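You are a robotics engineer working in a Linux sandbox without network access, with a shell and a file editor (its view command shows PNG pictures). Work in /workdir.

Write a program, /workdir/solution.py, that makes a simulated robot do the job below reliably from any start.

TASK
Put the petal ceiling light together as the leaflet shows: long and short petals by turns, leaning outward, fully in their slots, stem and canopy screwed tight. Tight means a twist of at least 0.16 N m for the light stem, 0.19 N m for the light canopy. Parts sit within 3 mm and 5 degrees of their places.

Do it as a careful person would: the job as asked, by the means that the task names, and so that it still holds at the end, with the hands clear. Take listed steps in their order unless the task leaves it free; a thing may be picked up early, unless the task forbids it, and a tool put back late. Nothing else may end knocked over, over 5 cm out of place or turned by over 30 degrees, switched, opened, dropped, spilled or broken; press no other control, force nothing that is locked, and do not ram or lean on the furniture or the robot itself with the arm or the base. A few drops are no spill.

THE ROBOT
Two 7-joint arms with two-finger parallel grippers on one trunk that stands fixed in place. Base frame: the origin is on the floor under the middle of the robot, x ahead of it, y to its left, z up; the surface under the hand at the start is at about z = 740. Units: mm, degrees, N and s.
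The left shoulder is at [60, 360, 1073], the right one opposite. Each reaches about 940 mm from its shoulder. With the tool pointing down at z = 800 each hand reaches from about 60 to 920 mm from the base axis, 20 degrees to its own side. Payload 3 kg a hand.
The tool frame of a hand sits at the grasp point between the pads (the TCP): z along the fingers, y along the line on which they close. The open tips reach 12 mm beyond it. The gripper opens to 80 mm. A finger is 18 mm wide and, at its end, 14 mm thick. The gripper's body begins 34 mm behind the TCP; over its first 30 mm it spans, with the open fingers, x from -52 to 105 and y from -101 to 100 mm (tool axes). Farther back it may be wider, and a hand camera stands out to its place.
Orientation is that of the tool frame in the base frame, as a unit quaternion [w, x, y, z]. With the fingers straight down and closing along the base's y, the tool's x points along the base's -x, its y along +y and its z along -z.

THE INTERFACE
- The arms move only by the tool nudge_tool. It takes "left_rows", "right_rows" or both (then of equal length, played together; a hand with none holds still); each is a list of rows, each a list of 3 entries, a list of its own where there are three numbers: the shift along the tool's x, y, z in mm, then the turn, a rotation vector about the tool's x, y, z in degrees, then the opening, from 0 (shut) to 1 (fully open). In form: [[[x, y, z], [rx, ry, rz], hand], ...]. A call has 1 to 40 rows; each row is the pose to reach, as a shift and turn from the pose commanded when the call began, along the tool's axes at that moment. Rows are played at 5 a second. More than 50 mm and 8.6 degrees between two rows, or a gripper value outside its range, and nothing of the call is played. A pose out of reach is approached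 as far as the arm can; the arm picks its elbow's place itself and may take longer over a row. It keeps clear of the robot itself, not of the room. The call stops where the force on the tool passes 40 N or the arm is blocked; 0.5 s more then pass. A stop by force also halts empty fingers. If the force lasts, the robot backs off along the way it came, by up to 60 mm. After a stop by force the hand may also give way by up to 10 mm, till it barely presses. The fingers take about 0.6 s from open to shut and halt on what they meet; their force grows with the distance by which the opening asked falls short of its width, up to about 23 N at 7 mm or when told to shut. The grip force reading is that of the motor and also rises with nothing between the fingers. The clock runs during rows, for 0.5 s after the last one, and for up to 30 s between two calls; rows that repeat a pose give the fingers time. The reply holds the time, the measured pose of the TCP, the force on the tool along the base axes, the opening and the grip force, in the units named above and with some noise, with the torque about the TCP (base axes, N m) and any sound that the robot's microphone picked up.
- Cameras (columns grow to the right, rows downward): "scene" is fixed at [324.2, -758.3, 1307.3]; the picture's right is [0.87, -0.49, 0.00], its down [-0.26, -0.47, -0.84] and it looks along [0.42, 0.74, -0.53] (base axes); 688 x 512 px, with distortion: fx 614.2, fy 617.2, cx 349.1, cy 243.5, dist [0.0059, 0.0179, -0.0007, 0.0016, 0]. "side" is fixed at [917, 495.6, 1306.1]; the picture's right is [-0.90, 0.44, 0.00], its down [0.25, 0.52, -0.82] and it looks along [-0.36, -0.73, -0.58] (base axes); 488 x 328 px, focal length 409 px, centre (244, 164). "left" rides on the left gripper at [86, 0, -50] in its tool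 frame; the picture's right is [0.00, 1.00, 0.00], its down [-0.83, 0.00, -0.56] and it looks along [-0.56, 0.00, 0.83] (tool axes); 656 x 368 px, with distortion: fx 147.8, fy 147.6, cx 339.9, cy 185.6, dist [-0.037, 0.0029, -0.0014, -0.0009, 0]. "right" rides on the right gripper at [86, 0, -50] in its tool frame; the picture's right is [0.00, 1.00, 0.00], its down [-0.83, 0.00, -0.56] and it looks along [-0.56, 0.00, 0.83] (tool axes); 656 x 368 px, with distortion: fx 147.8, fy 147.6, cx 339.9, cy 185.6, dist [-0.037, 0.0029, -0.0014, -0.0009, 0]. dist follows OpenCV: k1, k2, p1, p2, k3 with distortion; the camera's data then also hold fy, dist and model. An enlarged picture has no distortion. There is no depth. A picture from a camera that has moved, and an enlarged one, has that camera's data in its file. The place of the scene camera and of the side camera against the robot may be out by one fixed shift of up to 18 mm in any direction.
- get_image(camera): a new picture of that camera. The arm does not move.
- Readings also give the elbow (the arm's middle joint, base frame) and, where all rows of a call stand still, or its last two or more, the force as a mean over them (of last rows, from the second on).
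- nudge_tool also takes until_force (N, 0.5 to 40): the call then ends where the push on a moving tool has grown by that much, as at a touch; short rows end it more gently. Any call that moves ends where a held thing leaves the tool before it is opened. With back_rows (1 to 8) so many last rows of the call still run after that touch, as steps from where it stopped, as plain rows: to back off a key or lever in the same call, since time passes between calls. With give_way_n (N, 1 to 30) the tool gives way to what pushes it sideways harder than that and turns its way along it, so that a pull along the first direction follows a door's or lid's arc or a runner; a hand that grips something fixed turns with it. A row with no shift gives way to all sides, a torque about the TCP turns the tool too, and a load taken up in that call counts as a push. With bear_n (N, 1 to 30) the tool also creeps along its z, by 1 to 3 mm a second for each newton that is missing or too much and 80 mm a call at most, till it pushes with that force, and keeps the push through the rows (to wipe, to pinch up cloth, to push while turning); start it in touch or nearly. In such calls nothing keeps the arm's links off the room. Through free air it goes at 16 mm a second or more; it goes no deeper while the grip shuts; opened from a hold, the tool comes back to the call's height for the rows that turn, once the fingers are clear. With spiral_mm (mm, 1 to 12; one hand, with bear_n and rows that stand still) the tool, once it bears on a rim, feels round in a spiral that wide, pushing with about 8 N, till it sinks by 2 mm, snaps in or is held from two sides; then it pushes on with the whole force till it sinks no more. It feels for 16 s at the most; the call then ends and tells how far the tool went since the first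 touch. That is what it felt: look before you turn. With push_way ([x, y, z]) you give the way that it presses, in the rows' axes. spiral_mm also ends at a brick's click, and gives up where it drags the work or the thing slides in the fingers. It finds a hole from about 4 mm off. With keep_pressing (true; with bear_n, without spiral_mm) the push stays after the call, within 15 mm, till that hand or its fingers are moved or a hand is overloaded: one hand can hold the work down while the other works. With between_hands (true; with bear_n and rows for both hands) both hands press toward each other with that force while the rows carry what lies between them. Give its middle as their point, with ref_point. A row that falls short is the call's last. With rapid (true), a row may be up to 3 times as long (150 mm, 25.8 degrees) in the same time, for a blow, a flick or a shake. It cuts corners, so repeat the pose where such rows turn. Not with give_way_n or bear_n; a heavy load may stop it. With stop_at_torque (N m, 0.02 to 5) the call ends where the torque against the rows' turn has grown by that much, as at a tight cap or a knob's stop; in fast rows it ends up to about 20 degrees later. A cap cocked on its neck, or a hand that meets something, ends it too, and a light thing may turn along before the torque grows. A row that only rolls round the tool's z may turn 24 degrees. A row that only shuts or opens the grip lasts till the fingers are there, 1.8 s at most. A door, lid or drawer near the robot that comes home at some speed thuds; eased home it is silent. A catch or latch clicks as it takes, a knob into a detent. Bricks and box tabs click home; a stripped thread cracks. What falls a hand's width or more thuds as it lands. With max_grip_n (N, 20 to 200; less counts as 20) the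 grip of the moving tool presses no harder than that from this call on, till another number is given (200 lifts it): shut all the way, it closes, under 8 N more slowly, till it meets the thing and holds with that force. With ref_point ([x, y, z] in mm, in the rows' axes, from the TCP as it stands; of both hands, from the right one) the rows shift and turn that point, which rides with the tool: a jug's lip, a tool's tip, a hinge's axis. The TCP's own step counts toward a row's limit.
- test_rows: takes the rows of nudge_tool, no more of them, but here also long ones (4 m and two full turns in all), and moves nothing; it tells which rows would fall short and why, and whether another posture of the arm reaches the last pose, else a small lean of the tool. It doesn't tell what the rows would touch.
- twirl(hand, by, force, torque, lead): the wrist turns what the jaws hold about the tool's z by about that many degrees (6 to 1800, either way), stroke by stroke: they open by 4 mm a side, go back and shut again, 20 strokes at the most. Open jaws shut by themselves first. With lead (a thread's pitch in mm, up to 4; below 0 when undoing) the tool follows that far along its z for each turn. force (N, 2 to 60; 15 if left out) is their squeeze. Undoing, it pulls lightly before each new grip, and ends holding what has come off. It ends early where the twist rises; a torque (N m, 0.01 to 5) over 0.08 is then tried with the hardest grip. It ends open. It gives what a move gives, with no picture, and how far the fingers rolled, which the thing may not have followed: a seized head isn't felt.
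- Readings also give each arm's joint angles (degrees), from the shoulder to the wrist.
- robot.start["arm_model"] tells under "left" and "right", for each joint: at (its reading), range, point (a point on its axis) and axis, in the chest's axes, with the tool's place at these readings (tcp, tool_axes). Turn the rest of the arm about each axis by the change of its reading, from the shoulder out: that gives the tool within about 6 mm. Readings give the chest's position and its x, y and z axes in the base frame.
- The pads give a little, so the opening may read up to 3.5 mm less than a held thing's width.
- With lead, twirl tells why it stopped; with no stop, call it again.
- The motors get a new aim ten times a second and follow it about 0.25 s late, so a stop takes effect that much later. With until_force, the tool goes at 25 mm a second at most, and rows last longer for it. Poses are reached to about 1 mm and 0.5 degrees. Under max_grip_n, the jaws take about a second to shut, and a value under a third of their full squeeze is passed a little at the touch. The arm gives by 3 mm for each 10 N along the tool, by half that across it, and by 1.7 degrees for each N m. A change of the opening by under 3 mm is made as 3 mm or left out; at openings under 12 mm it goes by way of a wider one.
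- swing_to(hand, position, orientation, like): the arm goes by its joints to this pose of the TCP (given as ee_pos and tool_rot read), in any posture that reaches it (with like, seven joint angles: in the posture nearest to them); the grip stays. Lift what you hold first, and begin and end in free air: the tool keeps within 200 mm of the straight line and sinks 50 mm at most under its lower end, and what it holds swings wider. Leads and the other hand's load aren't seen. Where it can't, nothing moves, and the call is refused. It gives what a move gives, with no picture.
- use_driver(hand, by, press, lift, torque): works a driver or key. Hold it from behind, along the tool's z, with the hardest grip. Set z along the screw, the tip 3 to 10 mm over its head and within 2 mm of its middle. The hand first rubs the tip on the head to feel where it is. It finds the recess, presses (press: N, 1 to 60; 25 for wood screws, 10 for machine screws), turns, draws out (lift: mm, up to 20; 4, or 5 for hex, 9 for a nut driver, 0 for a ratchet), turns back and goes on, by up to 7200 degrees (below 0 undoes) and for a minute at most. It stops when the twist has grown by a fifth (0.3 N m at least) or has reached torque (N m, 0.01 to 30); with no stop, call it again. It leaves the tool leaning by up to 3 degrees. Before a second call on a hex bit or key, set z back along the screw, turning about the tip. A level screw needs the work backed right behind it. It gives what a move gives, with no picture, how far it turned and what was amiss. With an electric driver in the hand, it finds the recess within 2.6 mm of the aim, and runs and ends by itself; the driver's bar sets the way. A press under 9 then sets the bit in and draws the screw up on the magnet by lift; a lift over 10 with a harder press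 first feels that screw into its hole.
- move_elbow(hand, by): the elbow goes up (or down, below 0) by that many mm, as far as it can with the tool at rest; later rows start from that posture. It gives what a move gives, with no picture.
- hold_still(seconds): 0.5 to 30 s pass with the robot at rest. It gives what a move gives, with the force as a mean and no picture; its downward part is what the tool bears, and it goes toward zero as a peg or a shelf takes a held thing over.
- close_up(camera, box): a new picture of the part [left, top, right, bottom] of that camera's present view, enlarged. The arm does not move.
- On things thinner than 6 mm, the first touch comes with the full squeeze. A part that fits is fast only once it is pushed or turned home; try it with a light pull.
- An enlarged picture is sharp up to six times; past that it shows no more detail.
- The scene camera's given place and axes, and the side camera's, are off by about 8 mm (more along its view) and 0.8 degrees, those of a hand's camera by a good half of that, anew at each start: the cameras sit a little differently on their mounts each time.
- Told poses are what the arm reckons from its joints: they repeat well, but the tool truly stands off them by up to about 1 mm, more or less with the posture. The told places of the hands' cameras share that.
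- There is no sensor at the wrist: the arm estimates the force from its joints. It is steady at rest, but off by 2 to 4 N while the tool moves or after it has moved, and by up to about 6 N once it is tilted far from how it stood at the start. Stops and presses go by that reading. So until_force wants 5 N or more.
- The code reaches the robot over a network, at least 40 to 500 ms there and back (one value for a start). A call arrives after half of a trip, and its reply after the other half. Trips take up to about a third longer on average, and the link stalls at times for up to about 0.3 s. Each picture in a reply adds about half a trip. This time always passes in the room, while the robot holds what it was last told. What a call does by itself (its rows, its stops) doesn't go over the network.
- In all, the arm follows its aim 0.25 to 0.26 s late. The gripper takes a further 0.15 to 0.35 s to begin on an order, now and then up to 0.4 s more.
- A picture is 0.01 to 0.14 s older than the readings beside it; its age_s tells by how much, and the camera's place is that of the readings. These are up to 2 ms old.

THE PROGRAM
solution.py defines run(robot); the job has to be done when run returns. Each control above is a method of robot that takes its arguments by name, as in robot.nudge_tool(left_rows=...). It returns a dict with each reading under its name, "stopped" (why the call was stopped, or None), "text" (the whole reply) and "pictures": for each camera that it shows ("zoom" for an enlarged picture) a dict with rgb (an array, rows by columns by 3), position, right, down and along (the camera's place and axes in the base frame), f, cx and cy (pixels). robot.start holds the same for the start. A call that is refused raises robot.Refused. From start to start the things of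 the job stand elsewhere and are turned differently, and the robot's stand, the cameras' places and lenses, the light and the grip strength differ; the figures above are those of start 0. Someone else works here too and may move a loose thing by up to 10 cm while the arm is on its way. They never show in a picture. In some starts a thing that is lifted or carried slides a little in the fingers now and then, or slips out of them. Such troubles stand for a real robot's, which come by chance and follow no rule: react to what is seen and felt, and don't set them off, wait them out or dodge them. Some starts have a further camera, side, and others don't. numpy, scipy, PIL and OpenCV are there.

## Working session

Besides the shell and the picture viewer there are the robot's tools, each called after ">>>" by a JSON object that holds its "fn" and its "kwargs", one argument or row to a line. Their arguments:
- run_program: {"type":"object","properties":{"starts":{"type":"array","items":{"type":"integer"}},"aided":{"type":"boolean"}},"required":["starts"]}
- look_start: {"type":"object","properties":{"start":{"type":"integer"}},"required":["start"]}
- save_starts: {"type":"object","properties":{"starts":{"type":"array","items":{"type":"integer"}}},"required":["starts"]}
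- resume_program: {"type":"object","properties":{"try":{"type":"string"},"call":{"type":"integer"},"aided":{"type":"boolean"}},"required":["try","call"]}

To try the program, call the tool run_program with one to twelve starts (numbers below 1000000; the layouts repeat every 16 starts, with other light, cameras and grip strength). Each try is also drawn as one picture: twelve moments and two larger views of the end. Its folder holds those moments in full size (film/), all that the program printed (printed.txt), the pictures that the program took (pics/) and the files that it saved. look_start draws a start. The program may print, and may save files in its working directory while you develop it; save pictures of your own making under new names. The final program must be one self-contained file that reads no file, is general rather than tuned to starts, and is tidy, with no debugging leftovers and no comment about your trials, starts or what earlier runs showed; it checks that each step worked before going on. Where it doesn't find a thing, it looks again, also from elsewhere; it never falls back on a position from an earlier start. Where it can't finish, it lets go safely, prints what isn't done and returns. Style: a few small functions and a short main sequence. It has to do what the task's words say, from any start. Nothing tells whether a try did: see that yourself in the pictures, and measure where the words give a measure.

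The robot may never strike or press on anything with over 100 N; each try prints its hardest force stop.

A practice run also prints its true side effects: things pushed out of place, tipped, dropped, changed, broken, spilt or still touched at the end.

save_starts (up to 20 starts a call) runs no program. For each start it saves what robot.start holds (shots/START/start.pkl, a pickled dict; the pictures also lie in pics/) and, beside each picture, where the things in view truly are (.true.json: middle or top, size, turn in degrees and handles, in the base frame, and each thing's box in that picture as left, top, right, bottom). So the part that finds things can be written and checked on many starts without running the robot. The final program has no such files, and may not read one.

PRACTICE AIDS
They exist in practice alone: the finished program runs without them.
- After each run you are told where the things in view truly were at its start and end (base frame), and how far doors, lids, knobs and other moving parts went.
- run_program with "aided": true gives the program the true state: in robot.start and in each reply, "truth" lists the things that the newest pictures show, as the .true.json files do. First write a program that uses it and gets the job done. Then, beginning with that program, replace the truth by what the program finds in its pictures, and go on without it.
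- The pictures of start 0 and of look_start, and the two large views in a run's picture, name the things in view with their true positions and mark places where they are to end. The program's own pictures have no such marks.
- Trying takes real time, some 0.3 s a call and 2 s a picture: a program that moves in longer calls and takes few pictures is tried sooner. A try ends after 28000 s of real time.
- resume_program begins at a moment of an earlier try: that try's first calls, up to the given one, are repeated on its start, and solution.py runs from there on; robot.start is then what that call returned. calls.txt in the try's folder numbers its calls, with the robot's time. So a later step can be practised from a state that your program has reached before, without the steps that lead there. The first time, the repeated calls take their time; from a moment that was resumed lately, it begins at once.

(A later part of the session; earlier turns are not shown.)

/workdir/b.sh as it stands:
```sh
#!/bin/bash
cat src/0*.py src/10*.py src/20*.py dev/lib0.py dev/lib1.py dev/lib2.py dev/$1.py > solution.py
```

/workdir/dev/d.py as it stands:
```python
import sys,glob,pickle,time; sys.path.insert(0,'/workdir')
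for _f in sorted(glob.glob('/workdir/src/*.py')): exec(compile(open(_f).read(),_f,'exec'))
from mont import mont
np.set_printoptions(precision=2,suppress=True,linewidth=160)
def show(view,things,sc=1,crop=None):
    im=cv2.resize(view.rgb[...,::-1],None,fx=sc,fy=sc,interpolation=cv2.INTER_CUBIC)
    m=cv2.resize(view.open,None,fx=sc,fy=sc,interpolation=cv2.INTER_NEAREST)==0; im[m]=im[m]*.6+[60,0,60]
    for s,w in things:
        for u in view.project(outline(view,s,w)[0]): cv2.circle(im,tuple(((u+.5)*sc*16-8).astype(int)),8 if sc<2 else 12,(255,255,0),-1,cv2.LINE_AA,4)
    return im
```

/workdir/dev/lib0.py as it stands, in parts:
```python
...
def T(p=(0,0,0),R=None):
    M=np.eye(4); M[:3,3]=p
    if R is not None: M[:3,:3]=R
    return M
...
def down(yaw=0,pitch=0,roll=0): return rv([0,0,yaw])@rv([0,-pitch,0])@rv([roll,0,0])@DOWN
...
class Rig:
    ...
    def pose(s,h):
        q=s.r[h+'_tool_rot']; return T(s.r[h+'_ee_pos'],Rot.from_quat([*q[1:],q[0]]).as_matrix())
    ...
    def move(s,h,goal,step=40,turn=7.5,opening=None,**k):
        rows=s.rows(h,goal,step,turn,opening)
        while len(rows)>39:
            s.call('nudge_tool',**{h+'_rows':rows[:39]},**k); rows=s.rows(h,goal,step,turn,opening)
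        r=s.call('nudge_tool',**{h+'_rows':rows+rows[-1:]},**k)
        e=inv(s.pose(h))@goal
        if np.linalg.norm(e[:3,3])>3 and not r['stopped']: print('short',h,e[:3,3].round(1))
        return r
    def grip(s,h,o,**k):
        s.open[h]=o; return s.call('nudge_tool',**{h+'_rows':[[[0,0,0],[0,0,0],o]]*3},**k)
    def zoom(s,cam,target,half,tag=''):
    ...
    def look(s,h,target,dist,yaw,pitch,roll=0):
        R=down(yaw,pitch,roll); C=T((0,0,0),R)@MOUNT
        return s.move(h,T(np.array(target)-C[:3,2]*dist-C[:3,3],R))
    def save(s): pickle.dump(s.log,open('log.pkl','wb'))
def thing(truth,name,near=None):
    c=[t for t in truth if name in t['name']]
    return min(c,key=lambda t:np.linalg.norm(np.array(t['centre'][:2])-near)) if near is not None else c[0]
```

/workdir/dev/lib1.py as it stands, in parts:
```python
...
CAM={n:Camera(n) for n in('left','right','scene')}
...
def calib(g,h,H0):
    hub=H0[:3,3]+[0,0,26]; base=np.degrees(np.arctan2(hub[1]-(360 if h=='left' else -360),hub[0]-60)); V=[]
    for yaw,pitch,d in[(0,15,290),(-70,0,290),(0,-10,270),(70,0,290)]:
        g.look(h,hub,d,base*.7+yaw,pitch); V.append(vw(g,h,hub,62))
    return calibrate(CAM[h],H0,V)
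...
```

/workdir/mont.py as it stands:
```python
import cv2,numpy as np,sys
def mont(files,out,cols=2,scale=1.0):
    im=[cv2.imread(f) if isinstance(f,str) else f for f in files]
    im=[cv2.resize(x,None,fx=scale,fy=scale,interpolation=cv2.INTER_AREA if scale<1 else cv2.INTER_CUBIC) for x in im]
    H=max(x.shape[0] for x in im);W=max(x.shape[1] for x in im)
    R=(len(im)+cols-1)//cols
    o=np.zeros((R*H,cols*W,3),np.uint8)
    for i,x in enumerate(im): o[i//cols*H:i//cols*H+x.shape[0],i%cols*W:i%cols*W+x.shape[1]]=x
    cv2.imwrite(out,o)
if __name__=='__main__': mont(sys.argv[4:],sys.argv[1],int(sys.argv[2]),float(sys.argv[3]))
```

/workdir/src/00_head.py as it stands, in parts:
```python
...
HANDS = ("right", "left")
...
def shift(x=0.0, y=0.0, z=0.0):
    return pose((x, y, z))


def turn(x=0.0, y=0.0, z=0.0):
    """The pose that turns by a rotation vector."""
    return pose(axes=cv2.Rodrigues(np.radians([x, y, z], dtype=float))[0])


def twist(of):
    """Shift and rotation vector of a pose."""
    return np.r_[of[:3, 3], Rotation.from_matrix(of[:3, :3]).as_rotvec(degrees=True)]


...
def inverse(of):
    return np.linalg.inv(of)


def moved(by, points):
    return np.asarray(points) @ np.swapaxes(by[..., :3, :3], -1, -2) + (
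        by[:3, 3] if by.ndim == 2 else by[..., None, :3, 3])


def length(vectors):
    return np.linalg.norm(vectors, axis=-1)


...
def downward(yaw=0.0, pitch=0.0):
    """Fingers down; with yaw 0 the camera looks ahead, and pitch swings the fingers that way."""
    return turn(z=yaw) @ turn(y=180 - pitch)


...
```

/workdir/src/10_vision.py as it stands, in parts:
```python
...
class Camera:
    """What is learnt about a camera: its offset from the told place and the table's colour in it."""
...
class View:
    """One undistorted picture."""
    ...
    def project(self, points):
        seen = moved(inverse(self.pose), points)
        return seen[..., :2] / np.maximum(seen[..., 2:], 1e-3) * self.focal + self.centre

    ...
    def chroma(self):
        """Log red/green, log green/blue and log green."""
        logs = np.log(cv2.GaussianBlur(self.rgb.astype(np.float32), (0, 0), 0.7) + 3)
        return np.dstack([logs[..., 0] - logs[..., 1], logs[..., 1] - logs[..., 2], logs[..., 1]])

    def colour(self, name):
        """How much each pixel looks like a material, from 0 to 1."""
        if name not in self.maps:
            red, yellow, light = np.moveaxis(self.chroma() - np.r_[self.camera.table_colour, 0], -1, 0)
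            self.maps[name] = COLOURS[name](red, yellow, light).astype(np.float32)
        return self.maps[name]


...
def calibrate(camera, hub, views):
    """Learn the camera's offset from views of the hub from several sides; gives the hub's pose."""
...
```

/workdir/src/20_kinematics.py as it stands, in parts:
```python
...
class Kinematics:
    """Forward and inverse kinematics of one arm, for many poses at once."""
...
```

View /workdir/v/m.png

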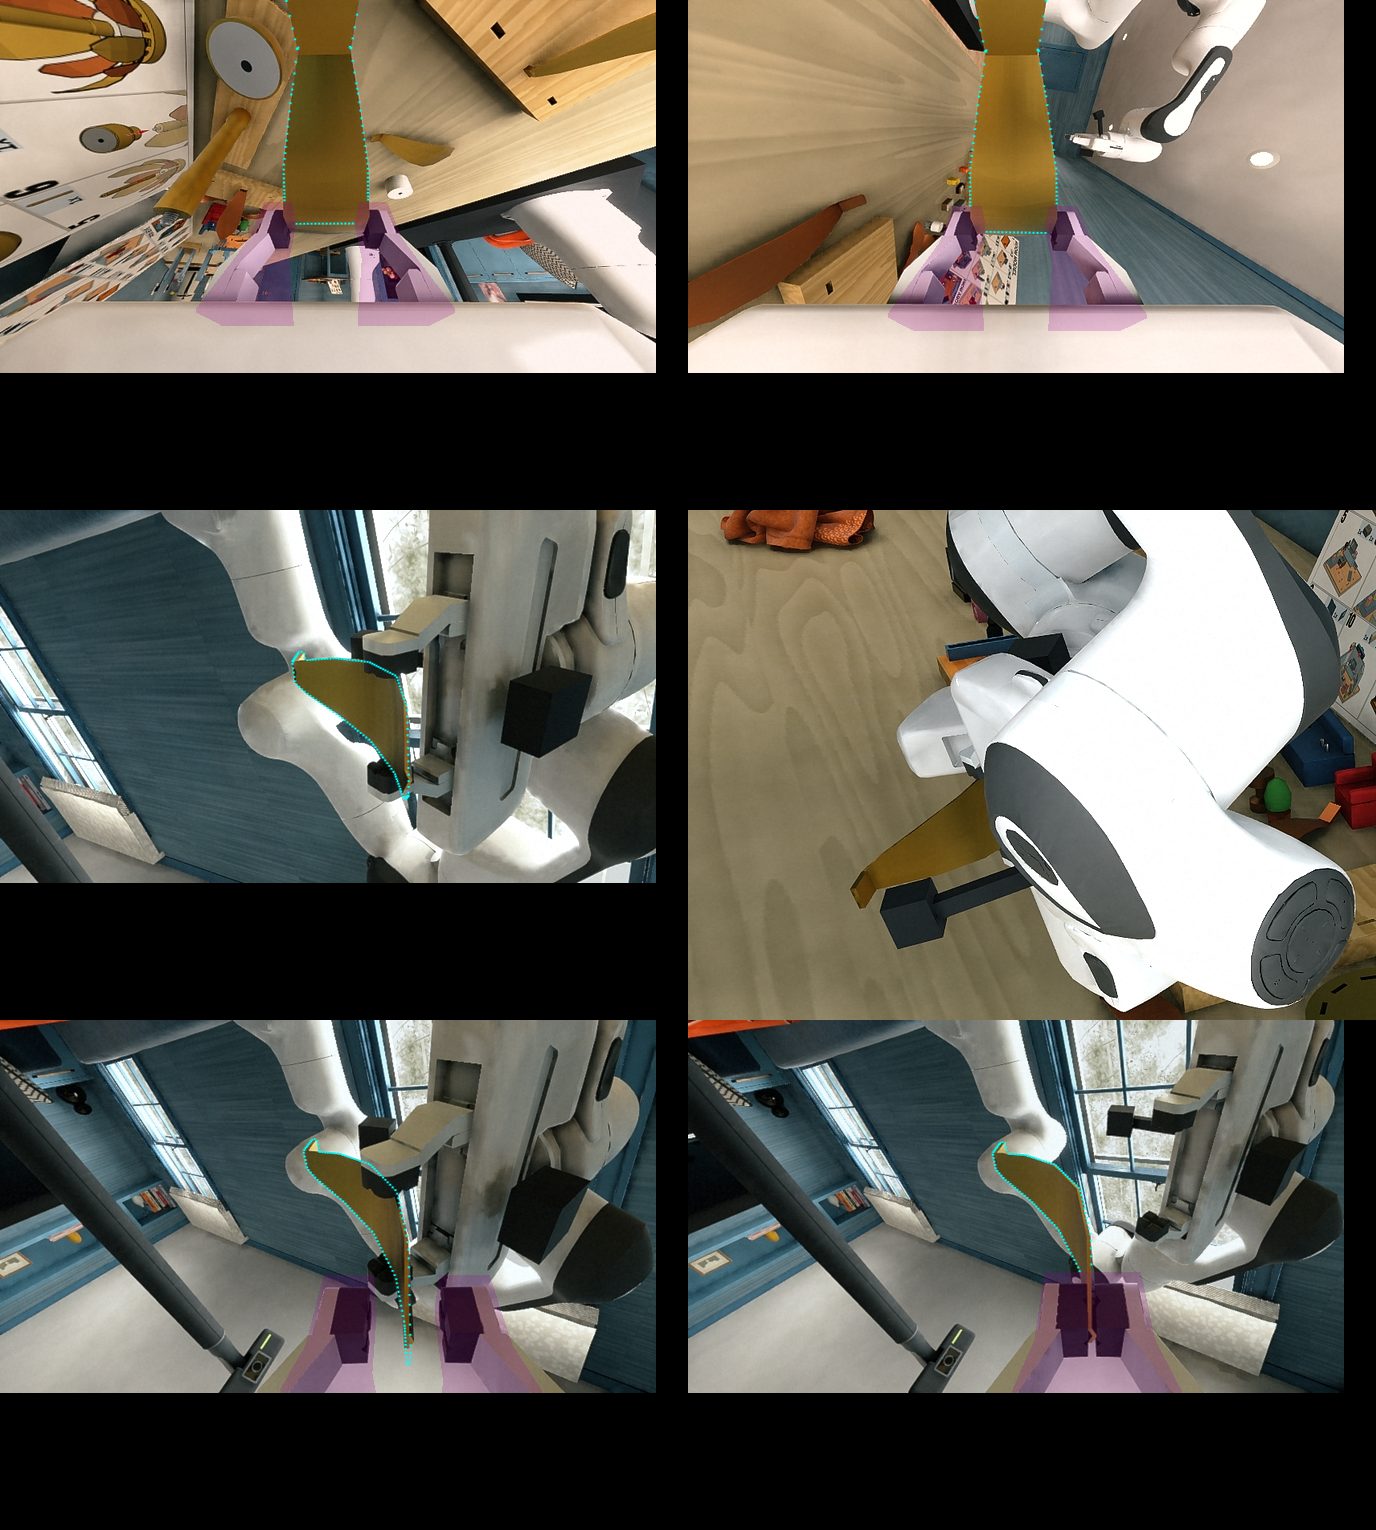

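```bash
cd /workdir
cat > dev/t2.py <<'E'
exec(open('/workdir/dev/d.py').read())
ims=[]
for s,idx in((26,(8,17)),(21,(14,17)),(28,(14,17)),(19,(14,17))):
    L=pickle.load(open(f'data/s{s}.pkl','rb')); S=[p for p in L[:-1] if p['tag']=='survey']
    if s==26: print([(p['cam'],np.round(p['position']).tolist()) for p in S],S[0]['along'],S[0]['rgb'].shape,S[0]['box'],S[0]['f']); print([(t['name'],t['centre'],t['size'],t['yaw'],t['tilt']) for t in L[-1] if 'petal' not in t['name'] or 'block' in t['name']])
    S.sort(key=lambda p:(p['cam']=='left',round(p['position'][0],-2),p['position'][1]))
    ims+=[S[i]['rgb'][::-1,::-1,::-1] for i in (15,16)]
mont(ims,'v/m.png',2,1.0)
E
python3 dev/t2.py; cat dev/e2.py
```

```text
[('right', [329.0, -478.0, 1100.0]), ('right', [501.0, -479.0, 1099.0]), ('right', [650.0, -478.0, 1070.0]), ('right', [649.0, -299.0, 1070.0]), ('right', [500.0, -298.0, 1101.0]), ('right', [330.0, -298.0, 1100.0]), ('right', [330.0, -118.0, 1100.0]), ('right', [500.0, -119.0, 1100.0]), ('right', [650.0, -119.0, 1071.0]), ('left', [330.0, 360.0, 1100.0]), ('left', [500.0, 361.0, 1101.0]), ('left', [650.0, 359.0, 1071.0]), ('left', [649.0, 200.0, 1070.0]), ('left', [500.0, 199.0, 1102.0]), ('left', [330.0, 200.0, 1100.0]), ('left', [330.0, 39.0, 1100.0]), ('left', [500.0, 40.0, 1100.0]), ('left', [650.0, 40.0, 1072.0])] [ 0.25 -0.   -0.97] (373, 656, 3) [170, 73, 510, 267] 265.3
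[('ceiling light hub', [592.0, -42.0, 772.0], [104.0, 104.0, 64.0], -127.0, 0), ('opal light ring', [719.0, -72.0, 755.0], [48.0, 48.0, 30.0], 148.0, 0), ('light stem', [826.0, -64.0, 817.0], [22.0, 22.0, 138.0], 94.0, 0), ('light canopy', [831.0, -144.0, 766.0], [56.0, 56.0, 36.0], 94.0, 0), ('miniature lamp', [685.0, 325.0, 757.0], [23.0, 23.0, 35.0], -94.0, 0), ('copper petal block', [700.0, 223.0, 751.0], [91.0, 300.0, 22.0], 91.0, 0), ('miniature orange cushion', [605.0, 500.0, 753.0], [27.0, 15.0, 27.0], -92.0, 0), ('miniature yellow cushion', [615.0, 425.0, 753.0], [27.0, 15.0, 27.0], -91.0, 0), ('brass petal block', [718.0, -274.0, 751.0], [91.0, 300.0, 22.0], -91.0, 0), ('light parts board', [826.0, -64.0, 749.0], [240.0, 64.0, 18.0], -86.0, 0), ('miniature plant', [755.0, 315.0, 764.0], [24.0, 24.0, 48.0], -83.0, 0), ('miniature side table', [750.0, 390.0, 761.0], [26.0, 26.0, 43.0], -88.0, 0)]
def run(robot):
    g=Rig(robot); tr={}
    def note():
        for t in g.truth: tr.setdefault((t['name'],tuple(t['centre'])),t)
    note()
    try:
        park={'left':T([350,480,1100],down()),'right':T([350,-560,1100],down())}
        g.move('left',park['left'])
        for h,ys in(('right',(-480,-300,-120)),('left',(360,200,40))):
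            k=0
            for y in ys:
                row=[(330,1100,-20),(500,1100,-15),(650,1070,0)]
                for x,z,pitch in (row if k%2==0 else row[::-1]):
                    R=down(0,pitch); g.move(h,T(np.array([x,y,z])-R@MOUNT[:3,3],R)); c=170+(0 if pitch else -25)
                    g.box(h,[340-170,c-97,340+170,c+97],'survey'); note()
                k+=1
            hub=np.array(thing(list(tr.values()),'hub')['centre'],float); hub[2]=765
            base=np.degrees(np.arctan2(hub[1]-(360 if h=='left' else -360),hub[0]-60))
            for yaw,pitch,d in[(0,15,290),(-70,0,290),(0,-10,270),(70,0,290)]:
                g.look(h,hub,d,base*.7+yaw,pitch); g.zoom(h,hub,62,'hub')
            g.move(h,T(g.pose(h)[:3,3]*[1,1,0]+[0,0,1060],down()))
            g.move(h,park[h])
        g.box('scene',[0,0,688,512],'scene'); note()
        g.log.append(list(tr.values()))
    finally: g.save()
```

View /workdir/v/m.png

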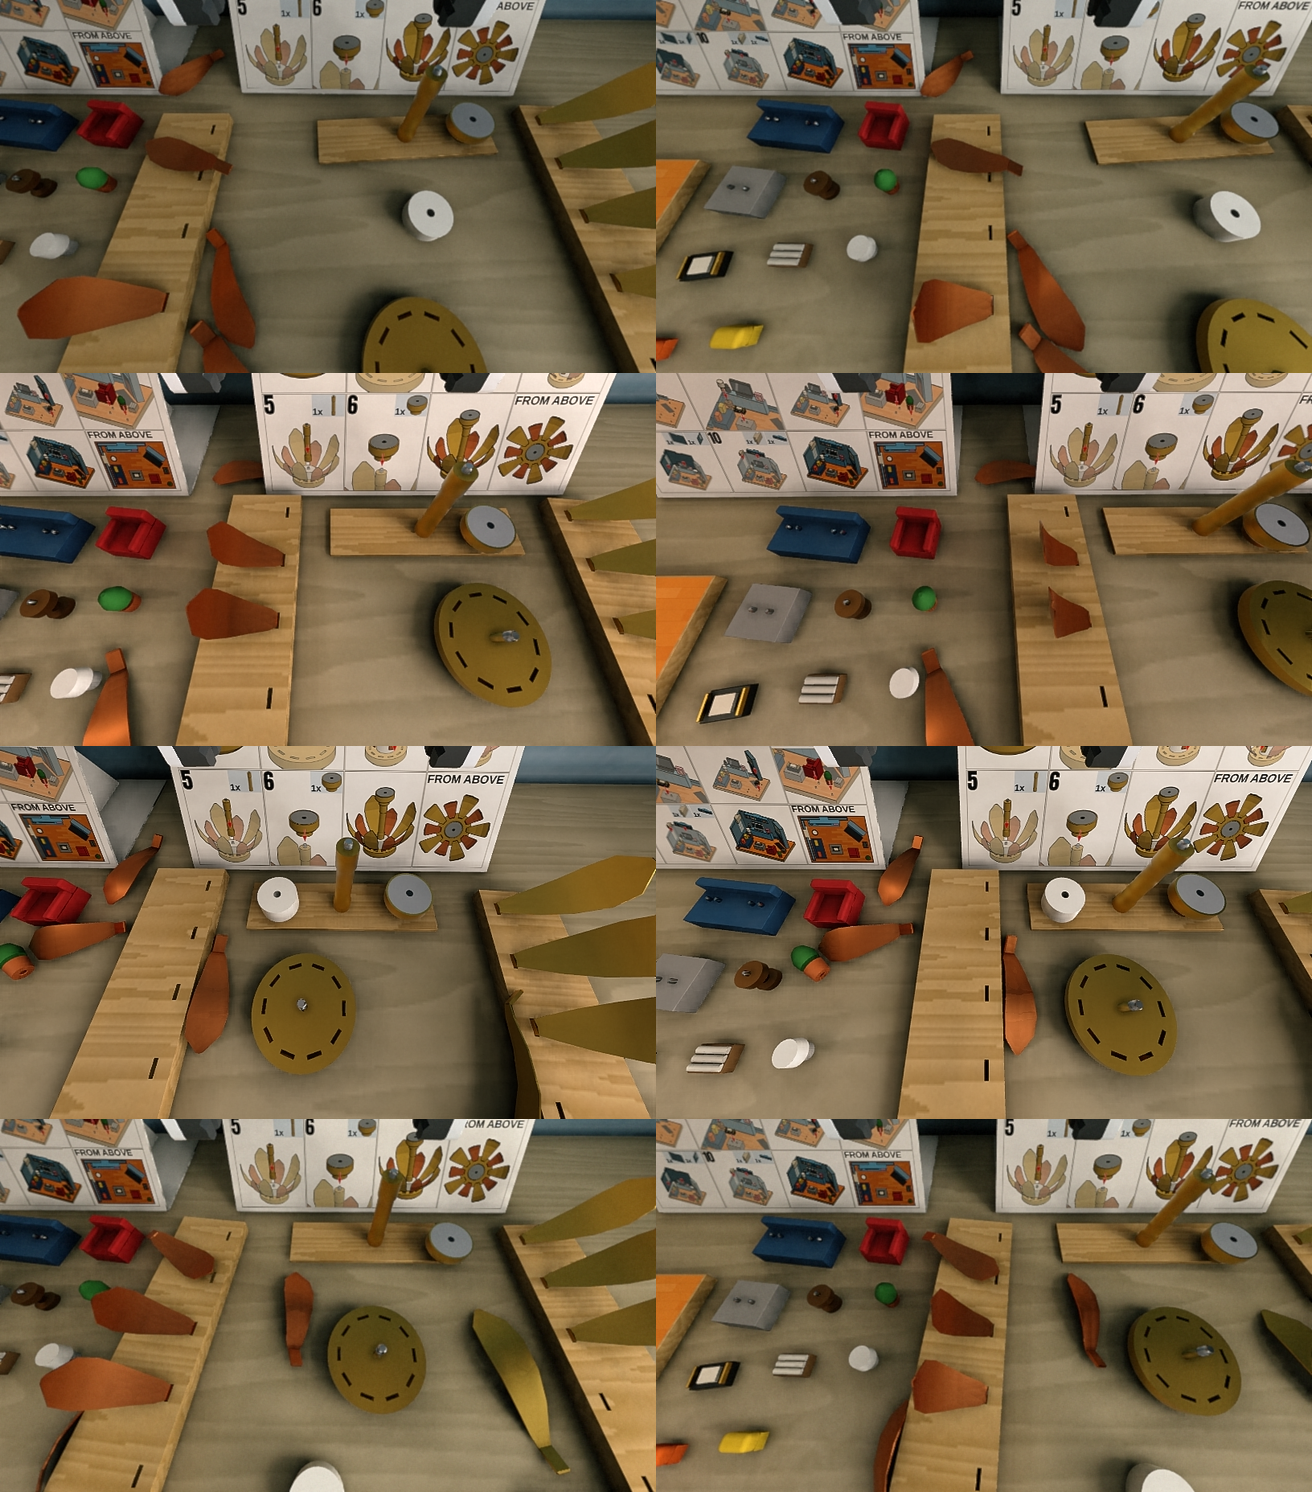

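```bash
cd /workdir; cat > dev/e9.py <<'E'
def run(robot):
    g=Rig(robot); S=robot.start; chest=pose(S['chest position'],np.transpose(S['chest axes'])); K={h:Kinematics(S['arm_model'][h],chest) for h in HANDS}
    try:
        t=thing(S['truth'],'hub'); H=shift(*t['centre'][:2],740)@turn(z=t['yaw'])
        home={'left':T([400,450,1100],down()),'right':T([400,-450,1100],down())}
        g.move('left',home['left']); H=calib(g,'right',H); g.move('right',home['right'])
        H2=calib(g,'left',H); print(twist(H),twist(H2))
        c=np.array([900,225,790]) if t['centre'][0]>620 else np.array([940,285,790])
        for yaw,pitch,d in((0,65,280),(25,65,280),(-30,70,300),(0,45,280),(-20,50,300),(0,80,330)):
            g.look('left',c,d,yaw,pitch); g.zoom('left',c,130,'gap')
        g.move('left',home['left'])
        if t['centre'][0]>620:
            g.look('left',[450,-80,1000],300,-90,110); 
            g.grip('right',.5)
            for yaw in(0,90,45,-90): g.move('right',T([450,-80,960],down(yaw))); g.zoom('left',[450,-80,1020],110,'hand'); g.zoom('left',[450,-80,975],45,'finger')
        g.log.append({h:CAM[h].offset for h in HANDS})
    finally: g.save()
E
./b.sh e9
```

```text
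(no output)
```

>>> {"fn": "run_program", "kwargs": {
  "starts": [5,10],
  "aided": true
}}

```text
start 5: the program ran to its end; ended at 79 s after 45 calls; force stops 2, the hardest at 58 N; side effects: none; picture: runs/013_start5/film.png
truly, at the start (base frame, mm): ceiling light hub middle [669.0, -119.0, 772.0], turned -101.0 degrees; long brass petal middle [480.0, -263.0, 751.0], turned 99.0 degrees; long brass petal middle [563.0, -327.0, 753.0], turned -149.0 degrees; long brass petal middle [676.0, -289.0, 813.0], turned -95.0 degrees; long brass petal middle [738.0, -295.0, 813.0], turned -95.0 degrees; long brass petal middle [799.0, -301.0, 813.0], turned -95.0 degrees; short copper petal middle [882.0, 159.0, 748.0], turned 96.0 degrees; short copper petal middle [747.0, 122.0, 797.0], turned 90.0 degrees; short copper petal middle [685.0, 122.0, 797.0], turned 90.0 degrees; short copper petal middle [606.0, 238.0, 746.0], turned -158.0 degrees; short copper petal middle [458.0, 115.0, 746.0], turned -169.0 degrees; opal light ring middle [484.0, -60.0, 755.0], turned -134.0 degrees; light stem middle [790.0, -80.0, 817.0], turned 90.0 degrees; light canopy middle [780.0, -146.0, 766.0], turned -11.0 degrees; miniature lamp middle [635.0, 275.0, 757.0], turned -94.0 degrees; copper petal block middle [685.0, 125.0, 751.0], turned 90.0 degrees
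truly, at the end (base frame, mm): ceiling light hub middle [669.0, -119.0, 772.0], turned -101.0 degrees; long brass petal middle [480.0, -263.0, 751.0], turned 99.0 degrees; long brass petal middle [563.0, -327.0, 753.0], turned -149.0 degrees; long brass petal middle [676.0, -289.0, 813.0], turned -95.0 degrees; long brass petal middle [738.0, -295.0, 813.0], turned -95.0 degrees; long brass petal middle [799.0, -301.0, 813.0], turned -95.0 degrees; short copper petal middle [885.0, 159.0, 748.0], turned 99.0 degrees; short copper petal middle [748.0, 194.0, 796.0], turned 92.0 degrees; short copper petal middle [691.0, 192.0, 797.0], turned 92.0 degrees; short copper petal middle [608.0, 257.0, 746.0], turned -178.0 degrees; short copper petal middle [468.0, 85.0, 746.0], turned -176.0 degrees; opal light ring middle [484.0, -60.0, 755.0], turned -134.0 degrees; light stem middle [790.0, -80.0, 817.0], turned 90.0 degrees; light canopy middle [780.0, -146.0, 766.0], turned -11.0 degrees; copper petal block middle [686.0, 194.0, 751.0], turned 92.0 degrees; miniature lamp middle [635.0, 277.0, 757.0], turned -93.0 degrees
[ 667.47 -118.72  740.46    0.     -0.   -100.78] [ 669.54 -119.64  740.46    0.     -0.   -100.55]
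short left [11.9 11.4 10.4]
short left [25.9 98.  16.8]
short left [-6.  -2.4 -2.2]
short left [ 79.2 -53.8  25.4]

start 10: the program ran to its end; ended at 53 s after 31 calls; force stops 2, the hardest at 68 N; side effects: none; picture: runs/013_start10/film.png
truly, at the start (base frame, mm): ceiling light hub middle [592.0, -43.0, 772.0], turned -127.0 degrees; long brass petal middle [441.0, -98.0, 746.0], turned -101.0 degrees; long brass petal middle [656.0, -281.0, 813.0], turned -91.0 degrees; long brass petal middle [718.0, -282.0, 813.0], turned -91.0 degrees; long brass petal middle [780.0, -284.0, 813.0], turned -91.0 degrees; long brass petal middle [842.0, -285.0, 813.0], turned -91.0 degrees; short copper petal middle [937.0, 259.0, 752.0], turned -159.0 degrees; short copper petal middle [781.0, 211.0, 773.0], turned 73.0 degrees; short copper petal middle [653.0, 140.0, 748.0], turned 171.0 degrees; short copper petal middle [638.0, 220.0, 797.0], turned 91.0 degrees; short copper petal middle [581.0, 122.0, 746.0], turned -134.0 degrees; opal light ring middle [719.0, -72.0, 755.0], turned 148.0 degrees; light stem middle [825.0, -65.0, 817.0], turned 94.0 degrees; light canopy middle [831.0, -145.0, 766.0], turned 94.0 degrees; copper petal block middle [700.0, 223.0, 751.0], turned 91.0 degrees; miniature lamp middle [685.0, 325.0, 757.0], turned -94.0 degrees
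truly, at the end (base frame, mm): ceiling light hub middle [592.0, -43.0, 772.0], turned -127.0 degrees; long brass petal middle [441.0, -98.0, 746.0], turned -101.0 degrees; long brass petal middle [656.0, -281.0, 813.0], turned -91.0 degrees; long brass petal middle [718.0, -282.0, 813.0], turned -91.0 degrees; long brass petal middle [780.0, -284.0, 813.0], turned -91.0 degrees; long brass petal middle [842.0, -285.0, 813.0], turned -91.0 degrees; short copper petal middle [937.0, 259.0, 752.0], turned -159.0 degrees; short copper petal middle [813.0, 243.0, 773.0], turned 78.0 degrees; short copper petal middle [653.0, 140.0, 748.0], turned 171.0 degrees; short copper petal middle [674.0, 247.0, 797.0], turned 94.0 degrees; short copper petal middle [581.0, 122.0, 746.0], turned -134.0 degrees; opal light ring middle [719.0, -72.0, 755.0], turned 148.0 degrees; light stem middle [825.0, -65.0, 817.0], turned 94.0 degrees; light canopy middle [831.0, -145.0, 766.0], turned 94.0 degrees; miniature orange cushion middle [605.0, 500.0, 753.0], turned -92.0 degrees; miniature yellow cushion middle [615.0, 425.0, 753.0], turned -91.0 degrees
[ 591.21  -43.32  739.57   -0.     -0.   -126.82] [ 592.1   -43.16  739.78   -0.     -0.   -126.73]
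short left [11.3 13.9 16.1]
short left [ 29.7 108.6  26.2]
short left [-5.6 -2.9 -3.3]
short left [-4.2  6.7 -2. ]
```

```bash
cd /workdir; cat > dev/t2.py <<'E'
exec(open('/workdir/dev/d.py').read())
ims=[]
for s in(5,10):
    L=pickle.load(open(f'runs/013_start{s}/log.pkl','rb')); S=[p for p in L[:-1] if p['tag']=='gap']
    print([(np.round(p['position']).tolist(),np.round(p['joints']['left']).tolist()) for p in S])
    ims+=[S[i]['rgb'][::-1,::-1,::-1] for i in (0,3,4)]
mont([ims[i] for i in(0,3,1,4,2,5)],'v/m.png',2,1.0)
L=pickle.load(open(f'runs/013_start5/log.pkl','rb'))
mont([p['rgb'][...,::-1] for p in L[:-1] if p['tag'] in('hand','finger')],'v/a.png',2,.8)
E
python3 dev/t2.py
```

```text
[([615.0, 210.0, 771.0], [88.0, 92.0, -69.0, 111.0, 155.0, 26.0, -64.0]), ([620.0, 200.0, 771.0], [83.0, 85.0, -66.0, 107.0, 148.0, 19.0, -65.0]), ([620.0, 239.0, 770.0], [86.0, 95.0, -71.0, 114.0, 157.0, 36.0, -67.0]), ([624.0, 230.0, 831.0], [81.0, 76.0, -69.0, 112.0, 131.0, 29.0, -63.0]), ([619.0, 327.0, 821.0], [76.0, 77.0, -73.0, 122.0, 142.0, 57.0, -91.0]), ([608.0, 293.0, 765.0], [69.0, 62.0, -58.0, 120.0, 164.0, 42.0, -119.0])]
[([650.0, 268.0, 772.0], [80.0, 95.0, -71.0, 108.0, 157.0, 30.0, -67.0]), ([656.0, 249.0, 774.0], [75.0, 86.0, -66.0, 102.0, 148.0, 18.0, -67.0]), ([659.0, 284.0, 772.0], [78.0, 96.0, -72.0, 108.0, 158.0, 34.0, -70.0]), ([664.0, 289.0, 832.0], [71.0, 77.0, -70.0, 107.0, 130.0, 33.0, -65.0]), ([658.0, 387.0, 821.0], [64.0, 77.0, -73.0, 115.0, 140.0, 60.0, -93.0]), ([649.0, 363.0, 791.0], [66.0, 76.0, -69.0, 118.0, 154.0, 56.0, -96.0])]
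```

View /workdir/v/m.png

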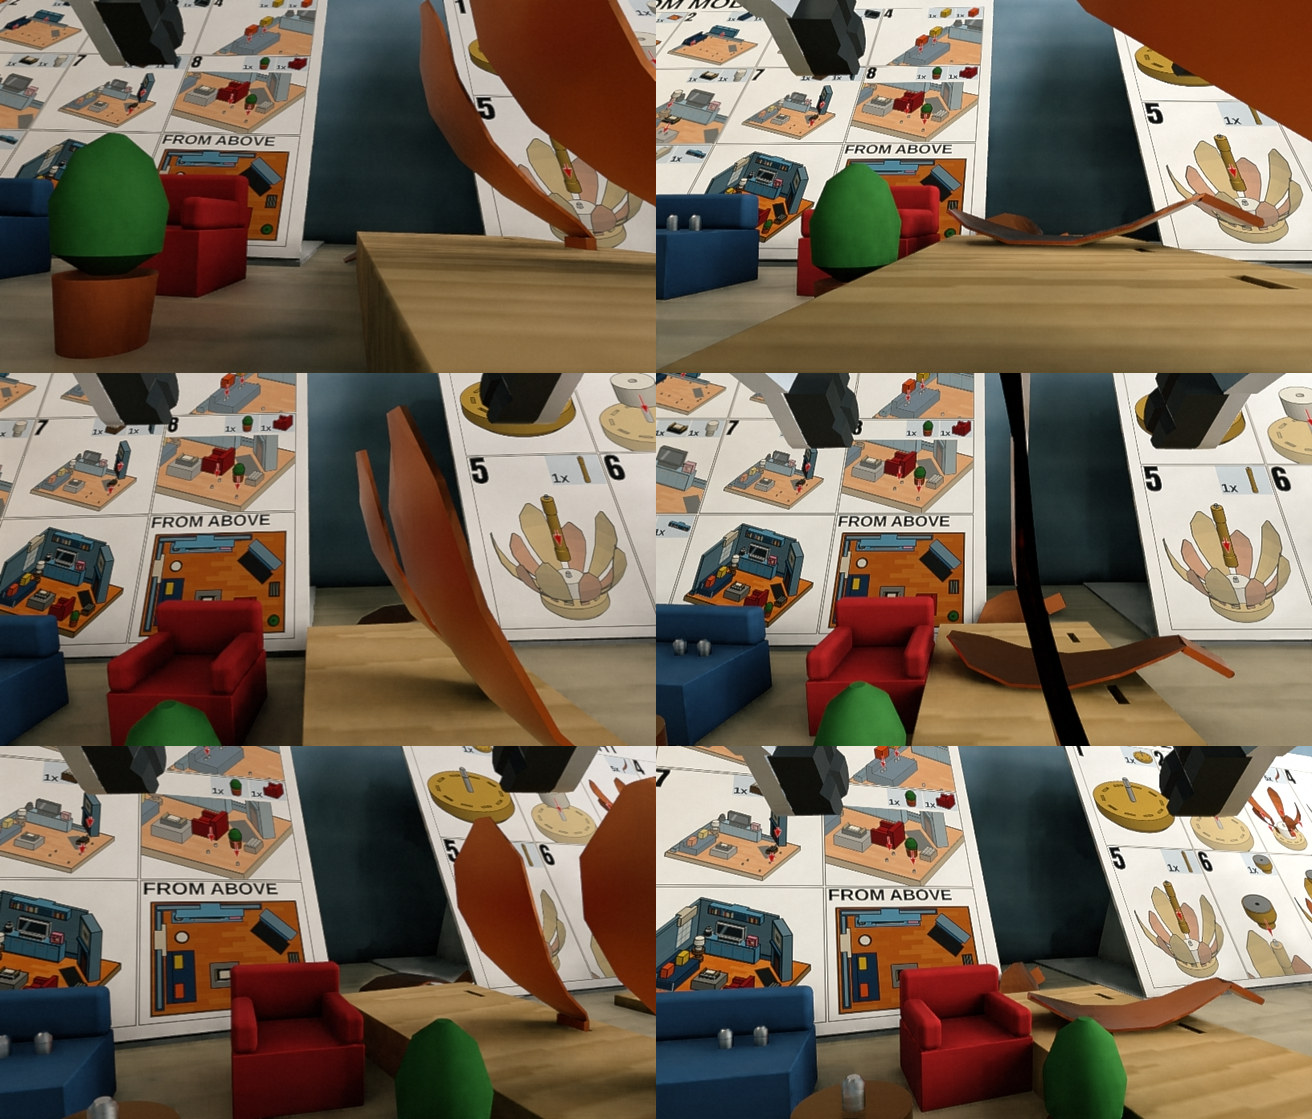

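View /workdir/v/a.png

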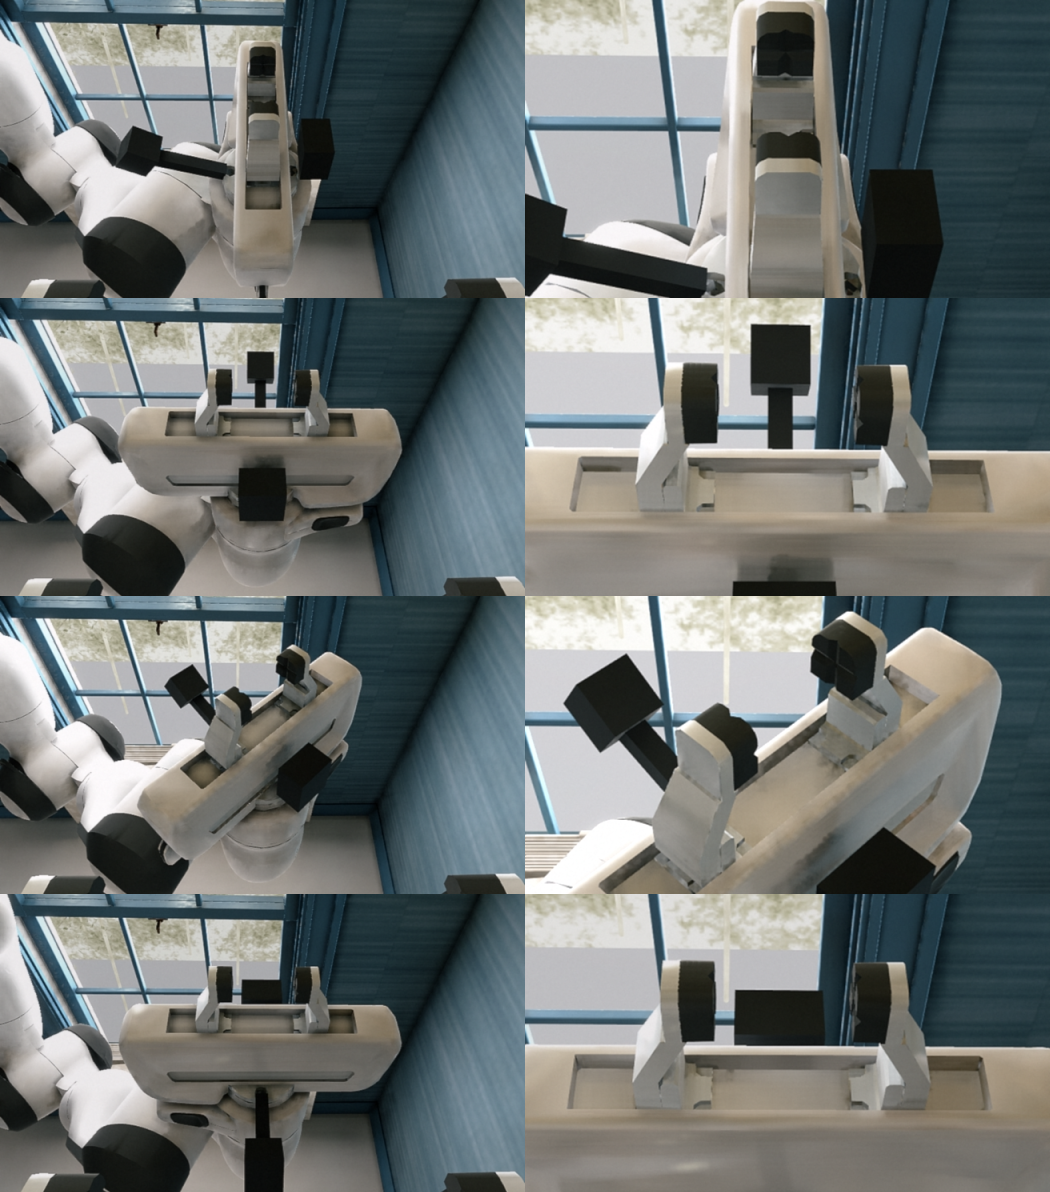

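```bash
cd /workdir; cat > dev/t2.py <<'E'
exec(open('/workdir/dev/d.py').read())
L=pickle.load(open(f'runs/013_start5/log.pkl','rb')); cam=Camera('left'); cam.offset=L[-1]['left']
ims=[]
g=20
B=[((-20,-102,-92),(20,102,-34)),((-52,-16,-75),(-20,16,-38)),((78,-13,-76),(106,13,-42)),((20,-5,-88),(80,5,-58)),((-9,g,-8),(9,g+14.5,12)),((-10.5,g,-20),(10.5,g+21,-8)),((-10.5,g,-34),(10.5,g+26,-20)),((-33,-33,-110),(33,33,-80)),((-45,-45,-260),(45,45,-100))]
S=[p for p in L[:-1] if p['tag'] in('hand','finger')]
for i in (0,2,6,1,3,4):
    p=S[i]; v=View(cam,p); im=p['rgb'][...,::-1].copy()
    for lo,hi in B:
        c=np.array(list(itertools.product(*zip(lo,hi)))); u=v.project(moved(p['tools']['right'],c))
        for a in range(8):
            for b in(1,2,4):
                if not a&b and abs(u).max()<5000: cv2.line(im,tuple(u[a].astype(int)),tuple(u[a|b].astype(int)),(0,0,255),1)
    ims.append(im)
mont(ims,'v/m.png',2,1.15)
E
python3 dev/t2.py
```

```text
(no output)
```

View /workdir/v/m.png

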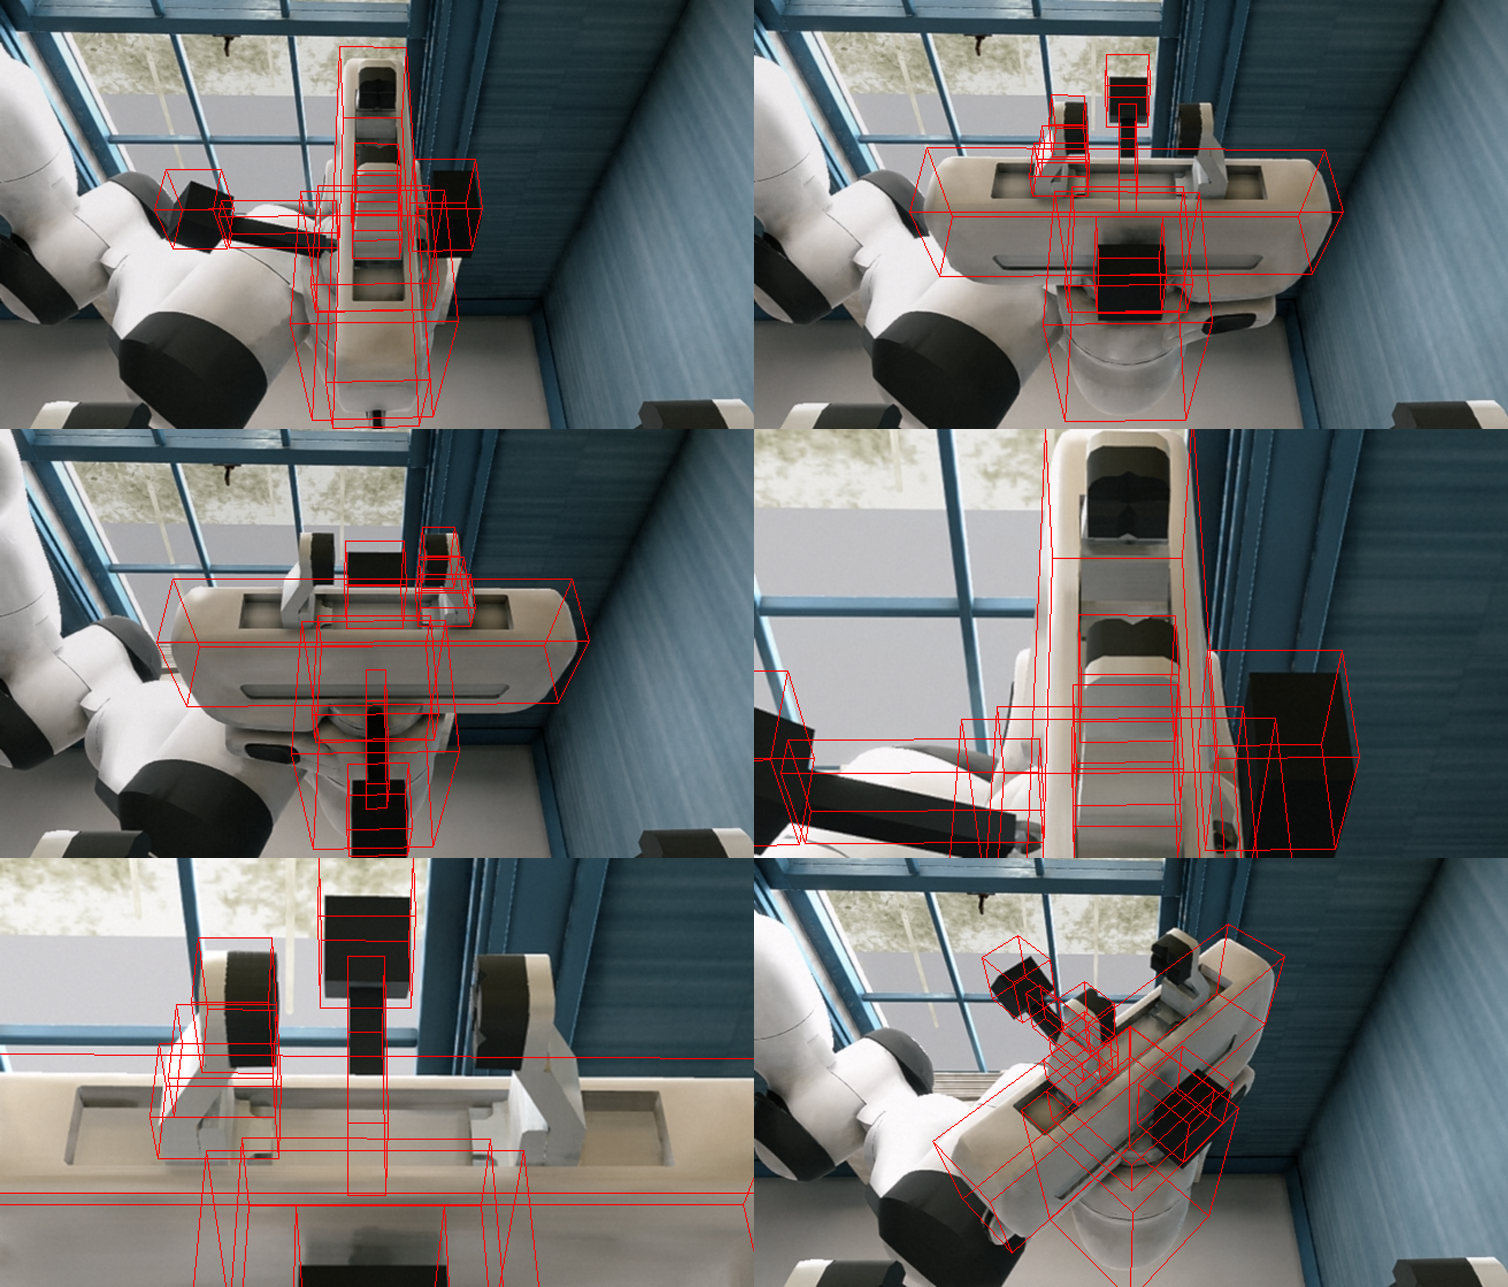

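```bash
cd /workdir
cat > dev/t5.py <<'E'
exec(open('/workdir/dev/d.py').read())
def load(s):
    L=pickle.load(open(f'data/s{s}.pkl','rb')); tr=L[-1]; cams={h:Camera(h) for h in HANDS}
    t=[t for t in tr if 'hub' in t['name']][0]
    for h in HANDS:
        S=[View(cams[h],p) for p in L[:-1] if p['cam']==h and p['tag']=='survey']
        c=np.concatenate([v.chroma()[::4,::4,:2].reshape(-1,2) for v in S]); m=np.median(c,0)
        for w in(.2,.1,.05,.05,.05): m=c[length(c-m)<w].mean(0)
        cams[h].table_colour=m
        H=calibrate(cams[h],shift(*t['centre'][:2],740)@turn(z=t['yaw']),[View(cams[h],p) for p in L[:-1] if p['cam']==h and p['tag']=='hub'])
    return [View(cams[p['cam']],p) for p in L[:-1] if p['tag']=='survey'],tr,cams
def level(views,colour,z,cell=2,org=(280,-660),size=(400,640)):
    tot=np.zeros(size,np.float32); n=tot.copy()
    for v in views:
        M=inverse(v.pose)[:3]@np.array([[0,cell,org[0]],[cell,0,org[1]],[0,0,z],[0,0,1]]); M=np.array([[v.focal,0,v.centre[0]],[0,v.focal,v.centre[1]],[0,0,1]])@M
        w=cv2.warpPerspective(np.dstack([v.colour(colour),v.open.astype(np.float32)]),M,size[::-1],flags=cv2.INTER_LINEAR|cv2.WARP_INVERSE_MAP); tot+=w[...,0]; n+=w[...,1]
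    return tot/np.maximum(n,1.5)
if __name__=='__main__':
    ims=[]
    for s in(21,26,19,29):
        V,tr,cams=load(s); print([c.table_colour for c in cams.values()])
        ims.append((np.dstack([level(V,'white',742),level(V,'wood',762),level(V,'table',740)*.6])[::-1,::-1]*255).astype(np.uint8))
        ims.append((np.dstack([level(V,'white',770),level(V,'brass',755),level(V,'copper',752)])[::-1,::-1]*255).astype(np.uint8))
    mont(ims,'v/m.png',2,1)
E
python3 dev/t5.py
```

```text
[array([0.1 , 0.26], dtype=float32), array([0.15, 0.28], dtype=float32)]
[array([0.09, 0.24], dtype=float32), array([0.09, 0.27], dtype=float32)]
[array([0.14, 0.29], dtype=float32), array([0.11, 0.29], dtype=float32)]
[array([0.08, 0.24], dtype=float32), array([0.12, 0.27], dtype=float32)]
```

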